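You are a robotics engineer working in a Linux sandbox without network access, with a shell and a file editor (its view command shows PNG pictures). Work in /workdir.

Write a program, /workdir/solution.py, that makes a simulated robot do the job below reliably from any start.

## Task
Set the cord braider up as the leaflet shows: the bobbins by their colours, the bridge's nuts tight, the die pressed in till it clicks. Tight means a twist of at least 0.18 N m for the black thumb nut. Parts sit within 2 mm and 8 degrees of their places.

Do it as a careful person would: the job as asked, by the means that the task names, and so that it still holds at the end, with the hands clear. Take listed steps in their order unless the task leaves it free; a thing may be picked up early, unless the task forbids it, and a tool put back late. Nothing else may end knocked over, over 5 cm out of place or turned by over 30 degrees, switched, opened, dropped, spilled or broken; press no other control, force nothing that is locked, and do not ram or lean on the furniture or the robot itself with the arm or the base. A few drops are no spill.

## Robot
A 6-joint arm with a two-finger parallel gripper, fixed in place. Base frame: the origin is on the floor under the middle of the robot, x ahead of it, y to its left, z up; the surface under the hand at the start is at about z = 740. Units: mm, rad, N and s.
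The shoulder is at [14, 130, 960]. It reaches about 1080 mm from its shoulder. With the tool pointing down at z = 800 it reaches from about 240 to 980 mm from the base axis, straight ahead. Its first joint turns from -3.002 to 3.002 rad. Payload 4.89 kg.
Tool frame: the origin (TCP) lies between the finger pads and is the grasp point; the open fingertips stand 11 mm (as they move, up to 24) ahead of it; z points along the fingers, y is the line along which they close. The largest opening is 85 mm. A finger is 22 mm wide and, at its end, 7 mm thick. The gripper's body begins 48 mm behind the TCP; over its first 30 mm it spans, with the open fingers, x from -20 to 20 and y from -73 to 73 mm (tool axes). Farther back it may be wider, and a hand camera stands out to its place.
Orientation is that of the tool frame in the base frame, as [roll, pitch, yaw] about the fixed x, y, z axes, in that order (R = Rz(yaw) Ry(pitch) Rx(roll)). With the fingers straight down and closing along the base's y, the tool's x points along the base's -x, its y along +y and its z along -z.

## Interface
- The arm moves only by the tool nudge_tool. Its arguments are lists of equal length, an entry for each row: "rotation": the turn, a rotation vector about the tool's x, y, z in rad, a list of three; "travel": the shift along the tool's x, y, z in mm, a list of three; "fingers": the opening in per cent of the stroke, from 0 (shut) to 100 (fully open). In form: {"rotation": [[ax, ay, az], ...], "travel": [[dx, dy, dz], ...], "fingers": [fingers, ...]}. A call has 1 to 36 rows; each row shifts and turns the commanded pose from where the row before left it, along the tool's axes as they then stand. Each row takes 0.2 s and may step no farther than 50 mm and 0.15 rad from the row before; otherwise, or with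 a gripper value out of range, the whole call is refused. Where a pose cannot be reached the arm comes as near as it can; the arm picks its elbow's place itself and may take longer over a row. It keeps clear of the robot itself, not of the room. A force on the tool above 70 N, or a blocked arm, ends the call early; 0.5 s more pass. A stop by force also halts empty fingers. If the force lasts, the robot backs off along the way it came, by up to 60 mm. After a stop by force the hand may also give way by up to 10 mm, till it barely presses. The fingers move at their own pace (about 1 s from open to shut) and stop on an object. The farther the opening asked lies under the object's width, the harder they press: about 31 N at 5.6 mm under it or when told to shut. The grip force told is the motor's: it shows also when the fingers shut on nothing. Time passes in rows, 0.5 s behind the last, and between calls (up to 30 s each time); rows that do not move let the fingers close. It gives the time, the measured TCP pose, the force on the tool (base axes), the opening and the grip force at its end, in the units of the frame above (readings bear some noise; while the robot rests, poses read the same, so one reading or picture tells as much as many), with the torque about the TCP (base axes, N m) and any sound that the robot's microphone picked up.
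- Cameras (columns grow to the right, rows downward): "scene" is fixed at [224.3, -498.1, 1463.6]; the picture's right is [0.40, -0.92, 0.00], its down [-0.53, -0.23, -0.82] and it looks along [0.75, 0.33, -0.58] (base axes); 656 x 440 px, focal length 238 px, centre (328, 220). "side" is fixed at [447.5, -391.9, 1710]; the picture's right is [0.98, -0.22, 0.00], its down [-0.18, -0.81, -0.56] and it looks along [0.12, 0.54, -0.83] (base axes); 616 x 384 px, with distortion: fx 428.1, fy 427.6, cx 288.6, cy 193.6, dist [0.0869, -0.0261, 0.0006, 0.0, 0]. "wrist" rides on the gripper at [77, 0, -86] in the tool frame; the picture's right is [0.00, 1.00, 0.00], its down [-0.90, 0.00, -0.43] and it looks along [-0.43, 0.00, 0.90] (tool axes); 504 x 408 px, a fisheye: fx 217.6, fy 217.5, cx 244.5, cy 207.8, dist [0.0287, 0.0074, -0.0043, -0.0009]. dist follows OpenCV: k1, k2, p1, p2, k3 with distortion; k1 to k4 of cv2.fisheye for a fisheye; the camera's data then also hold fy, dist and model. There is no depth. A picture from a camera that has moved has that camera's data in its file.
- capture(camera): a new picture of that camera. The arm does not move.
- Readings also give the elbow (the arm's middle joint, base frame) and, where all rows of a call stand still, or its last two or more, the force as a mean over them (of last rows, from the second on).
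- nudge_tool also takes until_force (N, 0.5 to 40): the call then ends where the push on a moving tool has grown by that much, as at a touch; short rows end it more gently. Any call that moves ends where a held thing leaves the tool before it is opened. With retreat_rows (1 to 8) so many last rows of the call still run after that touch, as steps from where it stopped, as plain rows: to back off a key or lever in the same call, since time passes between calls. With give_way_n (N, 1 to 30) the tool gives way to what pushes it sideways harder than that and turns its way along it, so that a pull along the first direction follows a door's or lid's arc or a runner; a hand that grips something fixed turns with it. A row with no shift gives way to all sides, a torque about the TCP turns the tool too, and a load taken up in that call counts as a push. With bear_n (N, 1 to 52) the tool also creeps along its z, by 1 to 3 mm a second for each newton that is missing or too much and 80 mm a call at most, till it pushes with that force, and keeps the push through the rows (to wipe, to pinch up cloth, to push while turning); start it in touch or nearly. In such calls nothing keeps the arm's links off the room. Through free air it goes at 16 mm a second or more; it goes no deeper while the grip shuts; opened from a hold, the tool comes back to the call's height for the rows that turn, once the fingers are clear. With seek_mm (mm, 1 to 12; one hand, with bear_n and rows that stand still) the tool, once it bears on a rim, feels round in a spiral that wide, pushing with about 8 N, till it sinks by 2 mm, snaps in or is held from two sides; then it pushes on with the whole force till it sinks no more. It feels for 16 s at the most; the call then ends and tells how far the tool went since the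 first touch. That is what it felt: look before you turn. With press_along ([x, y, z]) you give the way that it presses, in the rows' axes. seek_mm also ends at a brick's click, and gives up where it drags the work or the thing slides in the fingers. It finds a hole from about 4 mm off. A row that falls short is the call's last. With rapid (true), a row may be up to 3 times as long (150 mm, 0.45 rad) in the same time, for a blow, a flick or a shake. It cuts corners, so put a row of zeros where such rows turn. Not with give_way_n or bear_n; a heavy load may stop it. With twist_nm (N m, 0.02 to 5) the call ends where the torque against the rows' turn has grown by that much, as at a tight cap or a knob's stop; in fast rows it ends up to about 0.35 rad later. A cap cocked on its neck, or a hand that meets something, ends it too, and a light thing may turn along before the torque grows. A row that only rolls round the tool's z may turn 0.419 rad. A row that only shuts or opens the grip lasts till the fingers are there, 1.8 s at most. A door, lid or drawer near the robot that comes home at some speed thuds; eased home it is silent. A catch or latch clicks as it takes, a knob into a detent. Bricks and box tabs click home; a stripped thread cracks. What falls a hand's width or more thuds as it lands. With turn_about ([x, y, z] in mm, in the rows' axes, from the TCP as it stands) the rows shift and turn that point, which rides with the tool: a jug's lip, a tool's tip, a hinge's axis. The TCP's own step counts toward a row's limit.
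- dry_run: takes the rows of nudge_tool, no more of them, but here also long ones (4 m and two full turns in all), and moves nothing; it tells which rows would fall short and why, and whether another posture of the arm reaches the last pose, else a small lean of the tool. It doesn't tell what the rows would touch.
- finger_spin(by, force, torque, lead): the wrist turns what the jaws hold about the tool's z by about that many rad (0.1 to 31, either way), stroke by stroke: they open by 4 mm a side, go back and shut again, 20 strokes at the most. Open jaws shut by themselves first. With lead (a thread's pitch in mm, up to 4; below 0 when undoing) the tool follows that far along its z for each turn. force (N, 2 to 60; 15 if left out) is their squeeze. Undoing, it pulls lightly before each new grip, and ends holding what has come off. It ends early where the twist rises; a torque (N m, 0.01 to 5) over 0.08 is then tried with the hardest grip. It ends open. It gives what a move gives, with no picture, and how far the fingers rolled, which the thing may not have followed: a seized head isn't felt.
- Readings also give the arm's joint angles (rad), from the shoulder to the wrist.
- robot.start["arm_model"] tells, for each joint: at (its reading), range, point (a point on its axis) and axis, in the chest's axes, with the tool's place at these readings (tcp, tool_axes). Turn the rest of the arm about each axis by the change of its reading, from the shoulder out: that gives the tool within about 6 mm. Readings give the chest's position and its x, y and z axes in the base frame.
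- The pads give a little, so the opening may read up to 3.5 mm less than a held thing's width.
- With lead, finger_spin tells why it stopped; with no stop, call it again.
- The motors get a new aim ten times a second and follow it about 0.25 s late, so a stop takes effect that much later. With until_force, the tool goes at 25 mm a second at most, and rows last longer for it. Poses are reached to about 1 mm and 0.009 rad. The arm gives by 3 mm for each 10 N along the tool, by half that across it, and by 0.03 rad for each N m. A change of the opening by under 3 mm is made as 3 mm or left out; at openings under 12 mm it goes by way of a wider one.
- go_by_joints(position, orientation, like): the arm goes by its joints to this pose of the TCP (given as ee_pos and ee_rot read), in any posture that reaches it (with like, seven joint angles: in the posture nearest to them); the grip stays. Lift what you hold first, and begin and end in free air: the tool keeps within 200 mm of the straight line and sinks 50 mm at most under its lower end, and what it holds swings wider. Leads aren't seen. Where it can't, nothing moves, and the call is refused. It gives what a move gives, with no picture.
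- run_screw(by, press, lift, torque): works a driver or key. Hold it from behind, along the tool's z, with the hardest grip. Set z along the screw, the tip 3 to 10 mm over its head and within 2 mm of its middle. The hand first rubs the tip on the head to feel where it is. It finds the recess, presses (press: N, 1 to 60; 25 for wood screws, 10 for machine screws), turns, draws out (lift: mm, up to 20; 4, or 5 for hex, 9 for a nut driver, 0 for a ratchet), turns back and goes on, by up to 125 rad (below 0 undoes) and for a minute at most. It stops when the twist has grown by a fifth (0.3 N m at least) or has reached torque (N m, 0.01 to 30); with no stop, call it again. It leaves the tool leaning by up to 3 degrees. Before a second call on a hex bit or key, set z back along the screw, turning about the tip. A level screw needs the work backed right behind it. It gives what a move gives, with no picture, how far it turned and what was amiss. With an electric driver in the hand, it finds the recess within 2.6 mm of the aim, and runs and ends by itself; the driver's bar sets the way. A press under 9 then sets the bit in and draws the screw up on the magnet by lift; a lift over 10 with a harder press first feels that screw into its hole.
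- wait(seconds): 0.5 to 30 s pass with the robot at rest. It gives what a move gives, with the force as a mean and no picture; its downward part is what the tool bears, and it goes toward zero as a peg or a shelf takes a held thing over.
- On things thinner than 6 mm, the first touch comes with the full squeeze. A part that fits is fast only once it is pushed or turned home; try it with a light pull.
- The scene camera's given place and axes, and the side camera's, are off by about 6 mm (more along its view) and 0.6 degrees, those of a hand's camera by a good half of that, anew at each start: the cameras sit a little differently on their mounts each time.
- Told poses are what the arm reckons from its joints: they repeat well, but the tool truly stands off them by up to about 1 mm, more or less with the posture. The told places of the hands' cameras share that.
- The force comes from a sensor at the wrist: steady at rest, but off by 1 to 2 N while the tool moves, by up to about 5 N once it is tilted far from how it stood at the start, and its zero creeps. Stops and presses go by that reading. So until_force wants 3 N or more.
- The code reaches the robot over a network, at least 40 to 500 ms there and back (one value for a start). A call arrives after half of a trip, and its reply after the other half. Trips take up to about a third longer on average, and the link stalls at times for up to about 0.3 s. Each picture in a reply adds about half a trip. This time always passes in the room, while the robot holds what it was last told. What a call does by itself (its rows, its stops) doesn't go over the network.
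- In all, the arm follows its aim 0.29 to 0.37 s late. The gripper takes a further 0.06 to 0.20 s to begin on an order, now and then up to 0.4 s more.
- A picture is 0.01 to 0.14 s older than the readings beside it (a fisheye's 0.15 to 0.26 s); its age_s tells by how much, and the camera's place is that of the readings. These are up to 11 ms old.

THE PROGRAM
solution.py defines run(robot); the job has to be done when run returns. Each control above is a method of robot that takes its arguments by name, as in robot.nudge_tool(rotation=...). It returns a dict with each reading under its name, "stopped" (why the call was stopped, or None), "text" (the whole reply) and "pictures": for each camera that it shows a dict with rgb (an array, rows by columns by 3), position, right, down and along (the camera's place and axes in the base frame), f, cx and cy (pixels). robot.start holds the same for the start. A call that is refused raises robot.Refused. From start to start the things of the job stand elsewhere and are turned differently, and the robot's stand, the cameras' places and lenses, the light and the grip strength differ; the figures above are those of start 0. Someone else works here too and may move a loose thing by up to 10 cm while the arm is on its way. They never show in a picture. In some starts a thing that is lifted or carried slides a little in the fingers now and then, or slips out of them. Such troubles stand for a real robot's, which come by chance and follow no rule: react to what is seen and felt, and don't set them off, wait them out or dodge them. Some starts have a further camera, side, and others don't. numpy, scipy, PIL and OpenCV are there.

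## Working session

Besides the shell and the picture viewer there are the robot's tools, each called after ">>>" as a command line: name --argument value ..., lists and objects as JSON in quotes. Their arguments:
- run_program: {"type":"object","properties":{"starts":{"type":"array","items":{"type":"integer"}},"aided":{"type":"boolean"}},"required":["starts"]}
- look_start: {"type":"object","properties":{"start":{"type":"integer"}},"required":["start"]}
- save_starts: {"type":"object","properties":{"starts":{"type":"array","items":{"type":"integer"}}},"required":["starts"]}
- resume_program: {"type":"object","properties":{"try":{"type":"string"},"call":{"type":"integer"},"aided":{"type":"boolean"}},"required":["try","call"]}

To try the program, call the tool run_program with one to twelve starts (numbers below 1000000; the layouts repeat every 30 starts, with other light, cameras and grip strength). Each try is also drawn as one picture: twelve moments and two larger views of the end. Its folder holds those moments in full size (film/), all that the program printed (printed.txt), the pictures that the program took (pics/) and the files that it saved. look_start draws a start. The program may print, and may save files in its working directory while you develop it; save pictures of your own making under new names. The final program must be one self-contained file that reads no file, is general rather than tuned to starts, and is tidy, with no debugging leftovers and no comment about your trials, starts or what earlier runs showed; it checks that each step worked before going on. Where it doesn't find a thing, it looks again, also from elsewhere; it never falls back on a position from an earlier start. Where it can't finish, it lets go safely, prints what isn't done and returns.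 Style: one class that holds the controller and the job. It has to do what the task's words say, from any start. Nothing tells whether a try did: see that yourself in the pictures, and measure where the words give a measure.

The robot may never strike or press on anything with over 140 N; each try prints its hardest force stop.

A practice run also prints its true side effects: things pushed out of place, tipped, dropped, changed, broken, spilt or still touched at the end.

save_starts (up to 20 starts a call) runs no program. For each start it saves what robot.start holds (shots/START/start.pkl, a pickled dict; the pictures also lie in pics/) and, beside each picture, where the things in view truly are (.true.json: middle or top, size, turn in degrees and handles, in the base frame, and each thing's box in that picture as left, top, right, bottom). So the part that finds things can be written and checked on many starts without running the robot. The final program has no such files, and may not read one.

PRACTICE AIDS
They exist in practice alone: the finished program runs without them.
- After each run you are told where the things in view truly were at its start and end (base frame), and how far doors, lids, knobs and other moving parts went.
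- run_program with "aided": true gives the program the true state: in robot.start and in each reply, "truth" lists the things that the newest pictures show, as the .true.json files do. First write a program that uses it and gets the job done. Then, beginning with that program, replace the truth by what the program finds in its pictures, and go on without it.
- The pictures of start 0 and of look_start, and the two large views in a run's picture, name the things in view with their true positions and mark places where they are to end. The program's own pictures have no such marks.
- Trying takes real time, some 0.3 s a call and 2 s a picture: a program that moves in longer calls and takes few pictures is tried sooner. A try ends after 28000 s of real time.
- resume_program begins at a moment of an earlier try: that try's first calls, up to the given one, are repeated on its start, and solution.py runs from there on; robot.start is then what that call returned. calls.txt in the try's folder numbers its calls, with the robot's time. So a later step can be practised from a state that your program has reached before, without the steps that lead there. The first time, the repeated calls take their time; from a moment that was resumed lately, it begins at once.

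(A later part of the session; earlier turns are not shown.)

```bash
cd /workdir && ls && wc -l a_head.py b_job.py dev.py && cat mk.sh && cat a_head.py
```

```text
__pycache__
a_head.py
b_job.py
ba0.py
c0.py
cal.py
calib.pkl
calib2.pkl
col.py
core.py
dev.py
exp.py
lib.py
main.py
mk.sh
o1.txt
o2.txt
off.py
p0.npy
pics
runs
sh.py
shots
show.py
show2.py
solution.py
start0
t0.py
t1.py
t10.py
t2.py
t3.py
t4.py
t5.py
t6.py
t7.py
t8.py
t9.py
tl.py
v
vis.py
  688 a_head.py
  834 b_job.py
   93 dev.py
 1615 total
#!/bin/bash
cd /workdir; cat a_head.py b_job.py > core.py
if [ "$1" = final ]; then cp core.py solution.py; else cat core.py dev.py > solution.py; fi
python -m py_compile solution.py
"""Sets the cord braider up as its leaflet shows: bobbins, bridge, thumb nuts, die.

Lengths are in mm and poses are 4 x 4 matrices in the robot's base frame. The bench frame has its
origin on the floor under the braider's middle, x toward the leaflet and y to the left.
"""
import contextlib
import functools
import itertools
import math
from types import SimpleNamespace as Record

import cv2
import numpy as np
from scipy.optimize import least_squares
from scipy.spatial.transform import Rotation

X, Y, Z = np.eye(3)
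DOWN = np.diag([-1.0, 1.0, -1.0])

# The braider and its bench.
TABLE, BASE_TOP, DISC, CARRIER_TOP, SPINDLE_TOP = 740.0, 776.0, 780.0, 792.0, 852.0
SHOULDER, STUD_TOP, POST_Y, SPINDLE_RING = 890.0, 912.0, 120.0, 74.0
WALL_Y, NEIGHBOUR_Y, BRIDGE_REST = 374.0, -350.0, 762.0
LEAFLET_LEAN = math.radians(62)
COLOURS = ('scarlet', 'ivory', 'navy', 'lemon')
RESTING_TILTS = dict({colour: (0, 90) for colour in COLOURS}, nut=(0, 40, 90), die=(0, 50, 90))

# Hue as (log red/green, log green/blue) against the grey table, and how far it may stray.
HUES = dict(scarlet=(1.35, -.05, .55, .25), ivory=(.055, .095, .06, .06), navy=(-.08, -.48, .2, .25),
            lemon=(.14, 1.3, .2, .55), bridge=(1.05, .48, .35, .25), wood=(.18, .32, .1, .13),
            green=(-.22, .06, .12, .1), nut=(0, 0, .12, .14), die=(.03, .04, .06, .08),
            paper=(.04, .07, .06, .07))


# ---------------------------------------------------------------- geometry

def turn(vector):
    """Rotation matrices of rotation vectors."""
    vector = np.asarray(vector, float)
    return Rotation.from_rotvec(vector.reshape(-1, 3)).as_matrix().reshape(vector.shape + (3,))


def frame(position=(0, 0, 0), axes=np.eye(3)):
    """Poses from positions and rotation matrices; both may be stacks."""
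    position, axes = np.asarray(position, float), np.asarray(axes, float)
    pose = np.zeros(np.broadcast_shapes(position.shape[:-1], axes.shape[:-2]) + (4, 4))
    pose[..., :3, :3], pose[..., :3, 3], pose[..., 3, 3] = axes, position, 1
    return pose


def shifted(pose, by):
    return frame(pose[..., :3, 3] + by, pose[..., :3, :3])


def carry(pose, points):
    """Points given in a pose's frame, in the outer frame."""
    return np.asarray(points, float) @ np.swapaxes(pose[..., :3, :3], -1, -2) + (
        pose[:3, 3] if pose.ndim == 2 else pose[..., None, :3, 3])


def unit(vector):
    return vector / (np.linalg.norm(vector, axis=-1, keepdims=True) + 1e-9)


def lean_of(axis):
    """The rotation vector that leans the vertical over to the given axis."""
    return unit(np.cross(Z, axis) + 1e-7 * X) * np.arccos(np.clip(axis[..., 2:], -1, 1))


def tilt_of(pose):
    """Degrees between a pose's z and the vertical."""
    return np.degrees(np.arccos(np.clip(pose[..., 2, 2], -1, 1)))


def lattice(*ranges):
    """All combinations of the given values, one in each row."""
    return np.stack(np.meshgrid(*ranges, indexing='ij'), -1).reshape(-1, len(ranges)).astype(float)


def apart(a, b):
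    return float(np.linalg.norm(a[:3, 3] - b[:3, 3]))


# ---------------------------------------------------------------- shapes
# An edge sample holds: point, tangent times length, the normals of its two faces, outward direction.

def circle(radius, z, face, count, hole=False, x=0.0):
    angle = np.arange(count) * 2 * math.pi / count
    radial = np.c_[np.cos(angle), np.sin(angle), 0 * angle]
    flat = np.tile(face * Z, (count, 1))
    step = np.cross(Z, radial) * 2 * math.pi * radius / count
    sides = (flat, -radial) if hole else (radial, radial + flat)
    return np.stack([radial * radius + [x, 0, z], step, flat, *sides], 1)


def box_edges(size, spacing):
    half, rows = np.array(size) / 2, []
    for along, a, b in ((X, Y, Z), (Y, Z, X), (Z, X, Y)):
        length = 2 * half @ along
        count = math.ceil(length / spacing) + 2 if length > 10 else 0
        for i, j, k in itertools.product(range(count), (-1, 1), (-1, 1)):
            point = along * length * ((i + .5) / count - .5) + (j * a + k * b) * half
            rows.append([point, along * length / count, j * a, k * b, j * a + k * b])
    return np.array(rows)


def turned_shape(steps, bore, rim):
    """A turned part of cylinders (radius, low end, high end), the one it is held by first."""
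    low, high = min(s[1] for s in steps), max(s[2] for s in steps)
    edges = [circle(rim, high, 1, 24), circle(rim, steps[0][1], -1, 24),
             circle(bore, high, 1, 10, True), circle(bore, low, -1, 10, True)]
    edges += [circle(r, a, -1, 14) for r, a, _ in steps[1:]]
    walls = [(r, a + (b - a) * (i + .5) / n, (b - a) / n, side) for r, a, b in steps
             for n in [2 + int((b - a) / 8)] for i in range(n) for side in (-1, 1)]
    return Record(edges=np.concatenate(edges), walls=np.array(walls), steps=steps, radius=rim,
                  low=low, high=high)


def flat_shape(size, spacing, holes=()):
    edges = [box_edges(size, spacing)]
    edges += [circle(r, face * size[2] / 2, face, 12, True, x) for x, r in holes for face in (1, -1)]
    return Record(edges=np.concatenate(edges), walls=None, size=size, low=-size[2] / 2, high=size[2] / 2)


BOBBIN = turned_shape([(14, -28, 28)], 4.5, 15)
SHAPES = dict(
    {colour: BOBBIN for colour in COLOURS},
    nut=turned_shape([(13, -2, 7), (7, -7, -2)], 3.5, 13),
    die=turned_shape([(11, -3, 9), (6, -9, -3)], 2.5, 11),
    bridge=flat_shape((264, 24, 8), 12, [(-POST_Y, 3.8), (0, 6), (POST_Y, 3.8)]),
    bobbin_board=flat_shape((255, 116, 8), 20),
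    bridge_board=flat_shape((280, 100, 8), 20),
    leaflet=flat_shape((300, 420, .5), 20),
    plan=flat_shape((69, 84, .1), 8, [(0, 32)]))
PAINT = dict(bobbin_board='wood', bridge_board='wood', leaflet='paper', plan='green')


def reach_down(kind, poses):
    """How far a turned part's lowest point lies under its middle."""
    shape, up = SHAPES[kind], poses[..., 2, 2]
    side = np.sqrt(np.maximum(1 - up ** 2, 0))
    steps = [(shape.radius, *shape.steps[0][1:])] + shape.steps[1:]
    return np.max([r * side - z * up for r, *ends in steps for z in ends], 0)


def fingertip(opening):
    """How far the fingertips stand ahead of the TCP."""
    return 24 - 13.5 * (max(opening - 15, 0) / 70) ** 2


def hand_boxes(opening):
    """The gripper as boxes (lowest corner, highest corner) in the tool frame."""
    tip, pad = fingertip(opening), opening / 2
    links = 66 + 8 * (opening / 85) ** 3
    half = np.array([[(-11, pad, tip - 38), (11, pad + 7, tip)],
                     [(-11, pad + 7, tip - 38), (11, pad + 13, tip - 6)],
                     [(-14, pad, tip - 60), (14, pad + 31, tip - 38)],
                     [(-20, 0, -105), (20, links, tip - 58)]])
    return np.concatenate([half, np.sort(half * [1, -1, 1], 1)])


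# ---------------------------------------------------------------- pictures

def lens(view, rays):
    """Pixels of rays given in the camera's axes."""
    x, y, z = np.moveaxis(rays, -1, 0)
    r = np.sqrt(x * x + y * y) + 1e-6
    k = view.dist
    if view.fisheye:
        t = np.arctan2(r, z)
        t2 = np.minimum(t * t, 2.5)
        gain = t * (1 + t2 * (k[0] + t2 * (k[1] + t2 * (k[2] + t2 * k[3])))) / r
    else:
        z = np.maximum(z, .2 * r)
        t2 = np.minimum((r / z) ** 2, 1.2)
        gain = (1 + t2 * (k[0] + t2 * k[1])) / z
    return np.stack([view.cx + view.f * gain * x, view.cy + view.fy * gain * y], -1).astype(np.float32)


def project(view, points):
    return lens(view, (points - view.pose[:3, 3]) @ view.pose[:3, :3])


def sample(image, pixels):
    """The image's values at pixels of shape (rows, columns, 2); zero outside it."""
    return cv2.remap(image, pixels, None, cv2.INTER_LINEAR)


def make_view(picture):
    pose = frame(picture['position'], np.c_[picture['right'], picture['down'], picture['along']])
    rgb = np.asarray(picture['rgb'], np.float32)
    return Record(rgb=rgb, told=pose, pose=pose, f=picture['f'], fy=picture.get('fy', picture['f']),
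                  cx=picture['cx'], cy=picture['cy'], fisheye=picture.get('model') == 'fisheye',
                  dist=[float(k) for k in picture.get('dist', [0] * 4)],
                  clear=np.ones(rgb.shape[:2], np.float32), layers={})


def mask_hand(view, tool, opening):
    """Marks what lies outside the fisheye's circle or behind the gripper."""
    lit = cv2.morphologyEx((view.rgb.max(2) > 12).astype(np.uint8), cv2.MORPH_OPEN, np.ones((3, 3)))
    clear = np.zeros_like(lit)
    cv2.fillConvexPoly(clear, cv2.convexHull(cv2.findNonZero(lit)), 1)
    clear = cv2.erode(clear, np.ones((13, 13)), borderValue=0)
    for low, high in hand_boxes(opening):
        corners = lattice(*np.linspace(low - .7, high + .7, 4).T)
        outline = cv2.convexHull(project(view, carry(tool, corners)).round().astype(np.int32))
        cv2.fillConvexPoly(clear, outline, 0)
    view.clear = clear.astype(np.float32)


def shaded(view, spheres, point=None):
    """A view without what the spheres (x, y, z, r) cover; with a point, only those in front of it count."""
    eye, clear = view.pose[:3, 3], view.clear.copy()
    ranges = np.linalg.norm(spheres[:, :3] - eye, axis=1)
    front = ranges < (np.inf if point is None else np.linalg.norm(point - eye))
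    for pixel, radius in zip(project(view, spheres[front, :3]), spheres[front, 3] * view.f / ranges[front]):
        cv2.circle(clear, (int(pixel[0] * 4), int(pixel[1] * 4)), int(radius * 4.4 + 4), 0, -1, shift=2)
    balance(view)
    return Record(**dict(vars(view), clear=clear))


def balance(view):
    """The picture in units of the table's grey, and its brightness against the surroundings."""
    if 'grey' not in view.layers:
        logs = np.log(view.rgb[(view.clear > 0) & (view.rgb.min(2) > 45)][::7] + 4)
        hues = logs - logs.mean(1, keepdims=True)
        cast = np.median(hues, 0) if getattr(view, 'cast', None) is None else view.cast
        for width in (.08, .04, .03):
            plain = np.abs(hues - cast).max(1) < width
            cast = np.median(hues[plain], 0) if plain.any() else cast
        level = np.median(logs[plain].mean(1)) if plain.any() else logs.mean()
        grey = ((view.rgb + 4) / np.exp(cast + level)).astype(np.float32)
        light = np.where(view.clear > 0, grey[..., :2].mean(2), 1)
        around = cv2.medianBlur(np.clip(light[::2, ::2] * 100, 1, 255).astype(np.uint8), 41)
        view.layers['grey'] = grey
        view.layers['light'] = np.log(light * 100 / cv2.resize(around, light.shape[::-1]))
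    return view.layers['grey'], view.layers['light']


def likeness(view, paint):
    """For each pixel, from 0 to 1, how much it looks like the given paint."""
    if paint not in view.layers:
        grey, light = balance(view)
        logs = np.log(cv2.GaussianBlur(grey, (0, 0), .8))
        rg, gb, rg_width, gb_width = HUES[paint]
        off = (((logs[..., 0] - logs[..., 1] - rg) / rg_width) ** 2
               + ((logs[..., 1] - logs[..., 2] - gb) / gb_width) ** 2)
        like = 1 / (1 + off ** 2)
        if paint == 'nut':
            like *= np.clip((-light - .2) / .3, 0, 1)
        if paint == 'die':
            like *= np.clip((light + .02) / .2, 0, 1)
        view.layers[paint] = like.astype(np.float32)
    return view.layers[paint]


def outline(shape, eye):
    """Edge points seen from eyes (in the shape's frame): sight lines, normals, lengths, silhouette flags."""
    edges = np.broadcast_to(shape.edges, (len(eye),) + shape.edges.shape)
    if shape.walls is not None:
        radius, z, length, side = shape.walls.T
        spread = np.arccos(np.minimum(radius / (np.hypot(eye[:, :1], eye[:, 1:2]) + 1e-6), 1))
        angle = np.arctan2(eye[:, 1:2], eye[:, :1]) + side * spread
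        radial = np.stack([np.cos(angle), np.sin(angle), 0 * angle], -1)
        toward = np.broadcast_to(eye[:, None], radial.shape)
        walls = [radial * radius[:, None] + np.outer(z, Z), 0 * radial + np.outer(length, Z),
                 toward, -toward, radial]
        edges = np.concatenate([edges, np.stack(walls, 2)], 1)
    point, step, face_a, face_b, outward = np.moveaxis(edges.astype(np.float32), 2, 0)
    sight = unit(point - eye[:, None].astype(np.float32))
    a, b = np.einsum('nki,nki->nk', sight, face_a) < 0, np.einsum('nki,nki->nk', sight, face_b) < 0
    seen = a | b
    if shape.walls is not None:
        under = shape.steps[0][1] - point[..., 2]
        hit = point[..., :2] + sight[..., :2] * (under / np.minimum(sight[..., 2], -1e-3))[..., None]
        seen &= ~((under > .1) & (np.hypot(hit[..., 0], hit[..., 1]) < shape.radius))
    normal = np.cross(step, sight)
    length = np.linalg.norm(normal, axis=-1)
    normal *= (np.sign(np.einsum('nki,nki->nk', normal, outward)) / (length + 1e-6))[..., None]
    hole = np.einsum('nki,nki->nk', face_a, face_b) > .9
    return sight, normal, length * seen, (a != b) | hole


def evidence(view, kind, poses, width):
    """For each pose, the outline's length in view and how much of it the picture bears out."""
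    axes = poses[:, :3, :3]
    eye = np.einsum('nji,nj->ni', axes, view.pose[:3, 3] - poses[:, :3, 3])
    sight, normal, length, silhouette = outline(SHAPES[kind], eye)
    pixels = max(1, round(width * view.f / np.linalg.norm(eye[0])))
    key = PAINT.get(kind, kind), pixels
    if key not in view.layers:
        stack = np.dstack([balance(view)[0], likeness(view, key[0])])
        view.layers[key] = cv2.GaussianBlur(stack, (0, 0), .55 * pixels)
    to_camera = (np.swapaxes(axes, 1, 2) @ view.pose[:3, :3]).astype(np.float32)
    sight, normal = sight @ to_camera, normal @ to_camera * (pixels / view.f)
    inner, outer = lens(view, sight - normal), lens(view, sight + normal)
    length = length * sample(view.clear, inner) * sample(view.clear, outer)
    inner, outer = sample(view.layers[key], inner), sample(view.layers[key], outer)
    contrast = np.linalg.norm(inner[..., :3] - outer[..., :3], axis=-1)
    edge = contrast / (contrast + .2)
    paint = np.where(silhouette, inner[..., 3] - outer[..., 3], (inner[..., 3] + outer[..., 3] - 2) / 4)
    return length.sum(1), (length * (edge + .5 * paint)).sum(1)


def merit(views, kind, poses, width):
    total = 0
    for view in views:
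        length, borne = evidence(view, kind, poses, width)
        total = total + borne - .58 * length
    return total


def support(views, kind, pose):
    """How well the pictures bear one pose out: about 0.1 for nothing there, over 0.4 for a match."""
    length, borne = np.sum([evidence(view, kind, pose[None], .5) for view in views], 0)[:, 0]
< truncated lines 367-473 >
... across)])
    slides, rises, rolls = lattice(np.arange(-60, 61, 6), (-6, -3, 0, 3), np.radians(np.arange(-60, 91, 30))).T
    seeds = pose @ frame(np.outer(slides, X) + np.outer(rises, Z), turn(np.outer(rolls, X)))
    seed = seeds[merit(views, 'bridge', seeds, size[2] / 2).argmax()]
    x, y, z = seed[:3, :3].T
    ways = freedom([3 * x, 2 * y, 2 * z], [.15 * x, .02 * y, .02 * z])
    pose = refine(views, 'bridge', seed, ways, (3, 2, 1, .5))[0]
    rest = min(BRIDGE_REST, TABLE + size[2] / 2, key=lambda height: abs(height - pose[2, 3]))
    level = frame(np.r_[pose[:2, 3], rest], turn(Z * math.atan2(pose[1, 0], pose[0, 0])))
    level = refine(views, 'bridge', level, freedom([2 * X, 2 * Y], [.01 * Z]), (2, 1, .5))[0]
    return level if support(views, 'bridge', level) > support(views, 'bridge', pose) - .08 else pose


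def edge_places(image, pixels, normals, reach, is_line=False):
    """Where along each normal the picture steps down, or shows a dark line; and which ones are clear."""
    steps = np.arange(-reach - 2, reach + 2.01, .25)
    cut = cv2.remap(image, (pixels[:, None] + steps[:, None] * normals[:, None]).astype(np.float32),
                    None, cv2.INTER_CUBIC)
    line = 2 * (np.minimum(cut[:, 2:-14], cut[:, 14:-2]) - cut[:, 8:-8])
    strength = np.where(np.reshape(is_line, (-1, 1)), line, cut[:, 5:-11] - cut[:, 11:-5])
    top = np.clip(strength.argmax(1), 1, strength.shape[1] - 2)
    a, b, c = (strength[np.arange(len(top)), top + i] for i in (-1, 0, 1))
    offset = steps[8:-8][top] + .25 * np.clip((a - c) / (2 * (a - 2 * b + c) - 1e-9), -1, 1)
    return pixels + offset[:, None] * normals, (b > 12) & (b >= a) & (b >= c)


def trace(view, image, marks, pose, reach):
    """Measures marks (points, tangents, darker sides, line flags), given in a pose, in a picture."""
    points, tangents, darker, is_line = marks
    pixels, along, aside = (project(view, carry(pose, points + d)) for d in (0, tangents, darker))
    normals = unit(along - pixels)[:, ::-1] * [-1, 1]
    normals *= np.sign(((aside - pixels) * normals).sum(1))[:, None]
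    places, good = edge_places(image, pixels, normals, reach, is_line)
    return points[good], places[good], normals[good]


def disc_marks():
    """The rim of the braider's disc and the crests of its two wavy tracks."""
    angles = np.radians(np.arange(0, 360, 2.0))
    crests = angles[abs(np.cos(4 * angles)) > .8]

    def points(ahead):
        a, c = angles + ahead, crests + ahead
        radius = np.r_[105 + 0 * a, SPINDLE_RING + 20 * np.cos(4 * c), SPINDLE_RING - 20 * np.cos(4 * c)]
        return radius[:, None] * np.c_[np.cos(np.r_[a, c, c]), np.sin(np.r_[a, c, c]), 0 * radius]

    here = points(0)
    return here, unit(points(1e-3) - here), unit(here), np.arange(len(here)) >= len(angles)


def pad_marks():
    """Three edges of each rubber pad of the open gripper, in the tool frame."""
    lines = [((-11, 42.8, -22), (-11, 42.8, 5), Y), ((-8, 42.8, 10.6), (8, 42.8, 10.6), -Z),
             ((11, 44.35, -22), (11, 44.35, 6), -Y)]
    rows = np.array([[point * side, unit(np.subtract(b, a)) * side, darker * side]
                     for a, b, darker in lines for side in ([1, 1, 1], [1, -1, 1])
                     for point in np.linspace(a, b, 10)])
    return rows[:, 0], rows[:, 1], rows[:, 2], np.zeros(len(rows), bool)


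def lock_disc(view, disc, reach, degrees):
    """Score and pose of the disc's pattern near a guessed pose."""
    pitch = 1.5
    outer, inner = int((115 + reach) / pitch), int(112 / pitch)
    cells = np.arange(-outer, outer + 1) * pitch
    pixels = project(view, carry(disc, lattice(cells, cells, [0]))).reshape(len(cells), -1, 2)
    image = cv2.remap(np.log(view.rgb.mean(2) + 10), pixels, None, cv2.INTER_LINEAR,
                      borderMode=cv2.BORDER_REPLICATE)
    image = np.clip(cv2.GaussianBlur(image, (0, 0), 3) - image, -.15, .3)
    cells = np.arange(-inner, inner + 1) * pitch
    radius, angle = np.hypot(cells[:, None], cells), np.arctan2(cells, cells[:, None])
    best = (-1.0, disc)
    for yaw in np.radians(np.arange(-degrees, degrees + .1, 2)):
        track = abs(abs(radius - SPINDLE_RING) - 20 * abs(np.cos(4 * (angle - yaw)))) < 2
        pattern = cv2.GaussianBlur((.6 * track + .3 * (radius > 105)).astype(np.float32), (0, 0), .8)
        scores = cv2.matchTemplate(image, pattern - cv2.GaussianBlur(pattern, (0, 0), 3), cv2.TM_CCOEFF_NORMED)
        cell = np.unravel_index(scores.argmax(), scores.shape)
        if scores[cell] > best[0]:
            best = float(scores[cell]), disc @ frame(np.r_[np.array(cell) - outer + inner, 0] * pitch, turn(Z * yaw))
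    return best


def calibrate(views, disc):
    """Fits the disc's pose and the wrist camera's true seat; also gives the misfit in pixels."""
    marks, pads = disc_marks(), pad_marks()
    locks = [(view, *lock_disc(view, disc, 18, 2)) for view in views]
    locks = [lock for lock in locks if lock[1] > .55 * max(lock[1] for lock in locks)]
    used = [view for view, _, _ in locks]
    traces = [trace(view, view.rgb[..., 0], marks, pose, 2.5) for view, _, pose in locks]
    hand = np.median([view.rgb[..., 1] for view in views], 0).astype(np.float32)
    pad_traces = []

    def unpack(x):
        mount = frame(x[4:7], turn(x[7:] / 200))
        for view in views:
            view.pose = view.told @ mount
        return disc @ frame(x[:3], turn(Z * x[3] / 100)), mount

    def misfit(x):
        pose = unpack(x)[0]
        sets = [(v, pose, t) for v, t in zip(used, traces)] + [(views[0], views[0].tool, t) for t in pad_traces]
        errors = [((project(view, carry(p, points)) - places) * normals).sum(1)
                  for view, p, (points, places, normals) in sets]
        return np.concatenate(errors + [x[4:] * .05, [pose[2, 3] - DISC]])

    def slopes(x):
        return np.stack([misfit(x + .1 * e) - misfit(x - .1 * e) for e in np.eye(10)], 1) / .2

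    x = np.zeros(10)
    for reach in (2.5, 1.5, 1.25, 1.25):
        fit = least_squares(misfit, x, slopes, loss='soft_l1', f_scale=.25)
        x = fit.x
        pose, mount = unpack(x)
        traces = [trace(view, view.rgb[..., 0], marks, pose, reach) for view in used]
        pad_traces = [trace(views[0], hand, pads, views[0].tool, 2 * reach)] * 3
    return pose, mount, float(np.median(abs(fit.fun))) if len(used) >= 4 else math.inf


# ---------------------------------------------------------------- arm and obstacles

def block(pose, low, high, is_round=False):
    low, high = np.array(low, float), np.array(high, float)
    return Record(pose=pose @ frame((low + high) / 2), half=(high - low) / 2, is_round=is_round)


def rod(pose, radius, low, high, x=0.0, y=0.0):
    return block(pose, (x - radius, y - radius, low), (x + radius, y + radius, high), True)


def solids_of(kind, pose):
    shape = SHAPES[kind]
    if shape.walls is None:
        return [block(pose, -np.array(shape.size) / 2, np.array(shape.size) / 2)]
    return [rod(pose, shape.radius, shape.low, shape.high)]


def gaps(centres, radii, solids, horizon=25.0):
    """For spheres of shape (poses, count), each pose's least gap to the solids, up to a horizon."""
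    least = np.full(len(centres), horizon)
    low, high = centres.min(0) - radii[:, None], centres.max(0) + radii[:, None]
    for solid in solids:
        middle, extent = solid.pose[:3, 3], abs(solid.pose[:3, :3]) @ solid.half + horizon
        near = ((low < middle + extent) & (high > middle - extent)).all(1)
        if near.any():
            x, y, z = np.moveaxis(abs((centres[:, near] - middle) @ solid.pose[:3, :3]), -1, 0)
            if solid.is_round:
                out = np.stack([np.hypot(x, y) - solid.half[0], z - solid.half[2]])
            else:
                out = np.stack([x, y, z]) - solid.half[:, None, None]
            gap = np.sqrt((np.maximum(out, 0) ** 2).sum(0)) + np.minimum(out.max(0), 0) - radii[near]
            least = np.minimum(least, gap.min(1))
    return least


def box_spheres(low, high, radius, margin):
    """Spheres (x, y, z, r) that fill a box, with its corners."""
    low, high = np.array(low, float), np.array(high, float)
    radius = min(radius, (high - low).min() / 2)
    counts = np.ceil((high - low - 2 * radius) / (1.6 * radius)).astype(int) + 1
    inner = lattice(*(np.linspace(a + radius, b - radius, n) for a, b, n in zip(low, high, counts)))
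    corners = lattice(*zip(low, high))
    return np.r_[np.c_[inner, np.full(len(inner), radius + margin)], np.c_[corners, np.full(8, margin)]]


def spheres_of(solids):
    """Spheres (x, y, z, r) that fill the solids."""
    sets = [(solid.pose, box_spheres(-solid.half, solid.half, 15, 0)[:-8]) for solid in solids]
    return np.concatenate([np.c_[carry(pose, spheres[:, :3]), spheres[:, 3]] for pose, spheres in sets])


@functools.lru_cache
def hand_spheres(opening):
    """The gripper and its camera as spheres in the tool frame, each with its safety margin."""
    tip, pad = fingertip(opening), opening / 2
    inner, outer = np.array([0, pad + 7.7, tip - 44.5]), np.array([0, pad + 25.7, tip - 51])
    swing = math.asin(37 / 57.5) - math.asin((pad - 5.5) / 57.5) - .12
    pivot = np.array([0, 30.6, -84])
    knuckle = pivot + 31.7 * np.array([0, math.cos(swing), math.sin(swing)])
    links = [((0, 13.2, -78), inner, 20), (inner, outer, 14), (outer, knuckle, 14), (knuckle, pivot, 14)]
    half = np.concatenate(
        [box_spheres(*box, 3.5, .5) for box in hand_boxes(opening)[:2]]
        + [np.c_[np.linspace(a, b, 7) + x * X, np.full(7, 9.0)] for a, b, width in links
           for x in np.linspace(6 - width, width - 6, width // 5)])
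    return np.concatenate([half, half * (1, -1, 1, 1), box_spheres((-20, -30, -85), (20, 30, -50), 14, 1),
                           box_spheres((-58, -18, -124), (-30, 18, -87), 14, 3),
                           box_spheres((30, -15, -120), (96, 15, -84), 15, 3),
                           [(0, 0, z, 45) for z in (-115, -135, -160, -185, -210, -235, -262)]])


def posture(tools, shoulder):
    """For tool poses: base and roll joint angles, spare reach, and spheres along wrist and forearm."""
    ahead = tools[:, :3, 2]
    wrist = tools[:, :3, 3] - 242 * ahead - shoulder
    swing = np.arctan2(wrist[:, 1], wrist[:, 0]) - np.arcsin(134 / np.maximum(np.hypot(*wrist.T[:2]), 135))
    side = np.c_[-np.sin(swing), np.cos(swing), 0 * swing]
    offset = unit(np.cross(side, ahead))
    roll = np.arctan2((np.cross(offset, tools[:, :3, 0]) * ahead).sum(1), (offset * tools[:, :3, 0]).sum(1))
    end = wrist + 100 * offset - 134 * side
    span = np.linalg.norm(end, axis=1, keepdims=True)
    along = (425 ** 2 - 392 ** 2 + span ** 2) / (2 * span)
    elbow = unit(end) * along + np.cross(unit(end), side) * np.sqrt(np.maximum(425 ** 2 - along ** 2, 0))
    spare = np.minimum(814 - span[:, 0], (end * np.cross(side, Z)).sum(1) - 170)
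    centres = [wrist + k * offset for k in (-12, 20, 50, 80, 112)] + [end + k * side for k in (105, 75, 45, 15, -15)]
    centres += [end + 7 * side + k * unit(elbow - end) for k in range(35, 390, 35)]
    return Record(swing=swing, roll=roll, spare=spare, centres=np.stack(centres, 1) + shoulder,
                  radii=np.r_[[46.0] * 19, 60, 60])


def between(start, goal, shoulder, via=()):
    """Tool poses, a row apart, from one pose by some points to another, rolling as the wrist allows."""
    ends = np.array([start, goal])
    leans = lean_of(-ends[:, :3, 2])
    level = turn(-leans) @ ends[:, :3, :3] @ DOWN
    yaws, arm = np.arctan2(level[:, 1, 0], level[:, 0, 0]), posture(ends, shoulder)
    wanted = (arm.swing[1] - arm.swing[0]) - (arm.roll[1] - arm.roll[0])
    yaw = wanted + (yaws[1] - yaws[0] - wanted + math.pi) % (2 * math.pi) - math.pi
    lean = leans[1] - leans[0]
    points = np.array([start[:3, 3], *via, goal[:3, 3]])
    lengths = np.r_[0, np.cumsum(np.linalg.norm(np.diff(points, axis=0), axis=1) + 1e-6)]
    count = math.ceil(max(lengths[-1] / 40, (np.linalg.norm(lean) + abs(yaw)) / .14))
    share = np.arange(1, count + 1)[:, None] / count
    return frame(np.hstack([np.interp(share * lengths[-1], lengths, column) for column in points.T]),
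                 turn(leans[0] + share * lean) @ turn(Z * (yaws[0] + share * yaw)) @ DOWN)


def backed(tools, distance):
    return shifted(tools, -distance * tools[..., :3, 2])


# Each family of grips gives: tool poses in the part's frame, their costs, the least tilt in degrees
# at which each can set the part down on the table, and the width between the fingers.

def side_grips(kind, step):
    """Grips across a turned part's axis, each at a height on it and with the fingertips a depth beyond."""
    shape, bobbin = SHAPES[kind], kind in COLOURS
    holds = ([(14, 12, 0), (14, 5, 1), (0, 12, 1.5), (0, 5, 2.5), (22, 6, 3), (8, 2, 5)] if bobbin else
             [(sum(shape.steps[0][1:]) / 2, depth, cost) for depth, cost in ((6, 0), (4, 1), (2.5, 2), (1, 4))
              if kind == 'nut' or depth < 6])
    spins, pitches, which = lattice(np.arange(0, 360, 2 * step), np.arange(-180, 180, step), range(len(holds))).T
    heights, depths, costs = np.array(holds)[which.astype(int)].T
    axes = turn(np.outer(np.radians(spins), Z)) @ turn(np.outer(np.radians(pitches), Y)) @ DOWN
    ends = np.where(bobbin & (abs(pitches) > 90), -1, 1)
    grips = frame(np.outer(ends * heights, Z) + (depths - fingertip(2 * shape.radius))[:, None] * axes[:, :, 2], axes)
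    pitches, tilts = np.where(ends < 0, 180 - abs(pitches), abs(pitches)), np.full(len(grips), math.inf)
    for tilt in RESTING_TILTS[kind][::-1]:
        lean, rest = np.radians(abs(pitches - tilt)), frame(axes=turn(Y * math.radians(tilt)))
        corner = reach_down(kind, rest) + heights * rest[2, 2] - depths * np.cos(lean) - 11 * np.sin(lean)
        tilts[(lean < math.radians(66 if bobbin else 53)) & (corner > 1.2)] = tilt
    costs = costs + np.where(tilts > 0, 10 + np.minimum(tilts, 180) / 5, 0) + (pitches / 35) ** 2
    return grips, costs, tilts, 2 * shape.radius


def end_grips():
    """Grips on a lying bobbin's two ends."""
    width = BOBBIN.high - BOBBIN.low
    spins, rolls, depths = lattice((0, math.pi), np.radians(np.arange(-180, 180, 5)), (9, 5, 1, -3)).T
    axes = turn(np.outer(rolls, Z)) @ turn(X * math.pi / 2) @ turn(np.outer(spins, Z))
    return frame((depths - fingertip(width))[:, None] * axes[:, :, 2], axes), (9 - depths) / 3, 90 + 0 * spins, width


def bridge_grips():
    """Grips across the bridge's middle, best leaning so that the camera sees one end."""
    width = SHAPES['bridge'].size[1]
    spins, pitches, depths = lattice((0, math.pi), np.radians(np.arange(-45, 46, 2.5)), (7.5, 6, 4.5, 3, 2, 0)).T
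    axes = turn(np.outer(spins, Z)) @ turn(np.outer(pitches, Y)) @ DOWN
    grips = frame((depths - fingertip(width))[:, None] * axes[:, :, 2], axes)
    return grips, 5 * abs(pitches - .3) + (7.5 - depths) / 1.5, 0 * spins, width
```

```bash
cd /workdir && sed -n 282,398p a_head.py
```

```text
def evidence(view, kind, poses, width):
    """For each pose, the outline's length in view and how much of it the picture bears out."""
    axes = poses[:, :3, :3]
    eye = np.einsum('nji,nj->ni', axes, view.pose[:3, 3] - poses[:, :3, 3])
    sight, normal, length, silhouette = outline(SHAPES[kind], eye)
    pixels = max(1, round(width * view.f / np.linalg.norm(eye[0])))
    key = PAINT.get(kind, kind), pixels
    if key not in view.layers:
        stack = np.dstack([balance(view)[0], likeness(view, key[0])])
        view.layers[key] = cv2.GaussianBlur(stack, (0, 0), .55 * pixels)
    to_camera = (np.swapaxes(axes, 1, 2) @ view.pose[:3, :3]).astype(np.float32)
    sight, normal = sight @ to_camera, normal @ to_camera * (pixels / view.f)
    inner, outer = lens(view, sight - normal), lens(view, sight + normal)
    length = length * sample(view.clear, inner) * sample(view.clear, outer)
    inner, outer = sample(view.layers[key], inner), sample(view.layers[key], outer)
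    contrast = np.linalg.norm(inner[..., :3] - outer[..., :3], axis=-1)
    edge = contrast / (contrast + .2)
    paint = np.where(silhouette, inner[..., 3] - outer[..., 3], (inner[..., 3] + outer[..., 3] - 2) / 4)
    return length.sum(1), (length * (edge + .5 * paint)).sum(1)


def merit(views, kind, poses, width):
    total = 0
    for view in views:
        length, borne = evidence(view, kind, poses, width)
        total = total + borne - .58 * length
    return total


def support(views, kind, pose):
    """How well the pictures bear one pose out: about 0.1 for nothing there, over 0.4 for a match."""
    length, borne = np.sum([evidence(view, kind, pose[None], .5) for view in views], 0)[:, 0]
    return float(borne / (length + 20))


def freedom(shifts=(), turns=()):
    """The ways in which a fit may move a pose; each vector's length is the first spread."""
    return np.array([np.r_[s, 0, 0, 0] for s in shifts] + [np.r_[0, 0, 0, t] for t in turns], float)


def refine(views, kind, pose, ways, widths=(3, 1.5, .5)):
    """Moves a pose along the given ways till its outline fits the pictures; gives it with its merit."""
    random = np.random.default_rng(0)
    mean, spread = np.zeros(len(ways)), np.eye(len(ways))

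    def poses_at(amounts):
        twist = amounts @ ways
        return frame(pose[:3, 3] + twist[:, :3], turn(twist[:, 3:]) @ pose[:3, :3])

    for width in widths:
        for _ in range(4):
            amounts = random.multivariate_normal(mean, spread, 20 * len(ways))
            amounts[0] = mean
            best = amounts[np.argsort(-merit(views, kind, poses_at(amounts), width))[:3 * len(ways)]]
            spread = .35 * spread + .65 * (best - mean).T @ (best - mean) / len(best)
            mean = best.mean(0)
    poses = poses_at(mean[None])
    return poses[0], float(merit(views, kind, poses, widths[-1])[0])


def paint_map(views, paint, points, blur=1.0):
    """The mean likeness to a paint at points (rows, columns, 3) over the views that show them well."""
    total, count = 0, .3
    for view in views:
        pixels, rays = project(view, points), points - view.pose[:3, 3]
        weight = sample(view.clear, pixels) * np.minimum(-unit(rays)[..., 2] / .8, 1) ** 4
        total = total + weight * sample(cv2.GaussianBlur(likeness(view, paint), (0, 0), blur), pixels)
        count = count + weight
    return (total / count).astype(np.float32)


def find_rectangle(image, pitch, size, hole=0.0):
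    """Score, place (mm from the map's first cell) and turn of a rectangle in a map of rows along x."""
    cells = np.arange(-int(math.hypot(*size) / 2 / pitch) - 8, int(math.hypot(*size) / 2 / pitch) + 9) * pitch
    x, y = np.meshgrid(cells, cells, indexing='ij')
    best = (-1.0, None, None)
    for angle in np.radians(np.arange(0, 180, 4)):
        beyond = np.maximum(abs(x * math.cos(angle) + y * math.sin(angle)) - size[0] / 2,
                            abs(y * math.cos(angle) - x * math.sin(angle)) - size[1] / 2)
        inside = (beyond < 0) & (np.hypot(x, y) >= hole)
        outside = (beyond > 8) & (beyond < 30) | (np.hypot(x, y) < hole - 10)
        scores = cv2.filter2D(image, -1, (inside / inside.sum() - outside / outside.sum()).astype(np.float32),
                              borderType=cv2.BORDER_CONSTANT)
        cell = np.unravel_index(scores.argmax(), scores.shape)
        if scores[cell] > best[0]:
            best = float(scores[cell]), np.array(cell) * pitch, angle
    return best


def best_views(views, point, count):
    """The nearest views that show a point and its surroundings."""
    around = point + lattice((-12, 12), (-12, 12), (0,))[None]
    ranks = []
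    for view in views:
        ray = point - view.pose[:3, 3]
        shown = sample(view.clear, project(view, around)).mean()
        ranks.append(np.linalg.norm(ray) * (2 + unit(ray)[2]) / max(shown, .01) if shown > .4 else np.inf)
    return [views[i] for i in np.argsort(ranks)[:count] if ranks[i] < np.inf]


def axis_choices(kind):
    """Leans that cover all ways in which a turned part can lie."""
    leans = [np.zeros(3)]
    for tilt in np.radians(np.arange(22.5, 91 if kind in COLOURS else 181, 22.5)):
        count = max(1, round(14 * math.sin(tilt)))
        leans += [tilt * turn(Z * 2 * math.pi * i / count) @ X for i in range(count)]
    return turn(leans)


def fit_part(views, kind, near):
    """Pose of a turned part whose middle lies within about 8 mm of a point."""
    size = 5.0 if kind in COLOURS else 3.0
    places = near + size * lattice((-1, 0, 1), (-1, 0, 1), (-1, 0, 1))
    poses = frame(places[None], axis_choices(kind)[:, None])
    poses[..., 2, 3] = np.maximum(poses[..., 2, 3], TABLE + reach_down(kind, poses))
```

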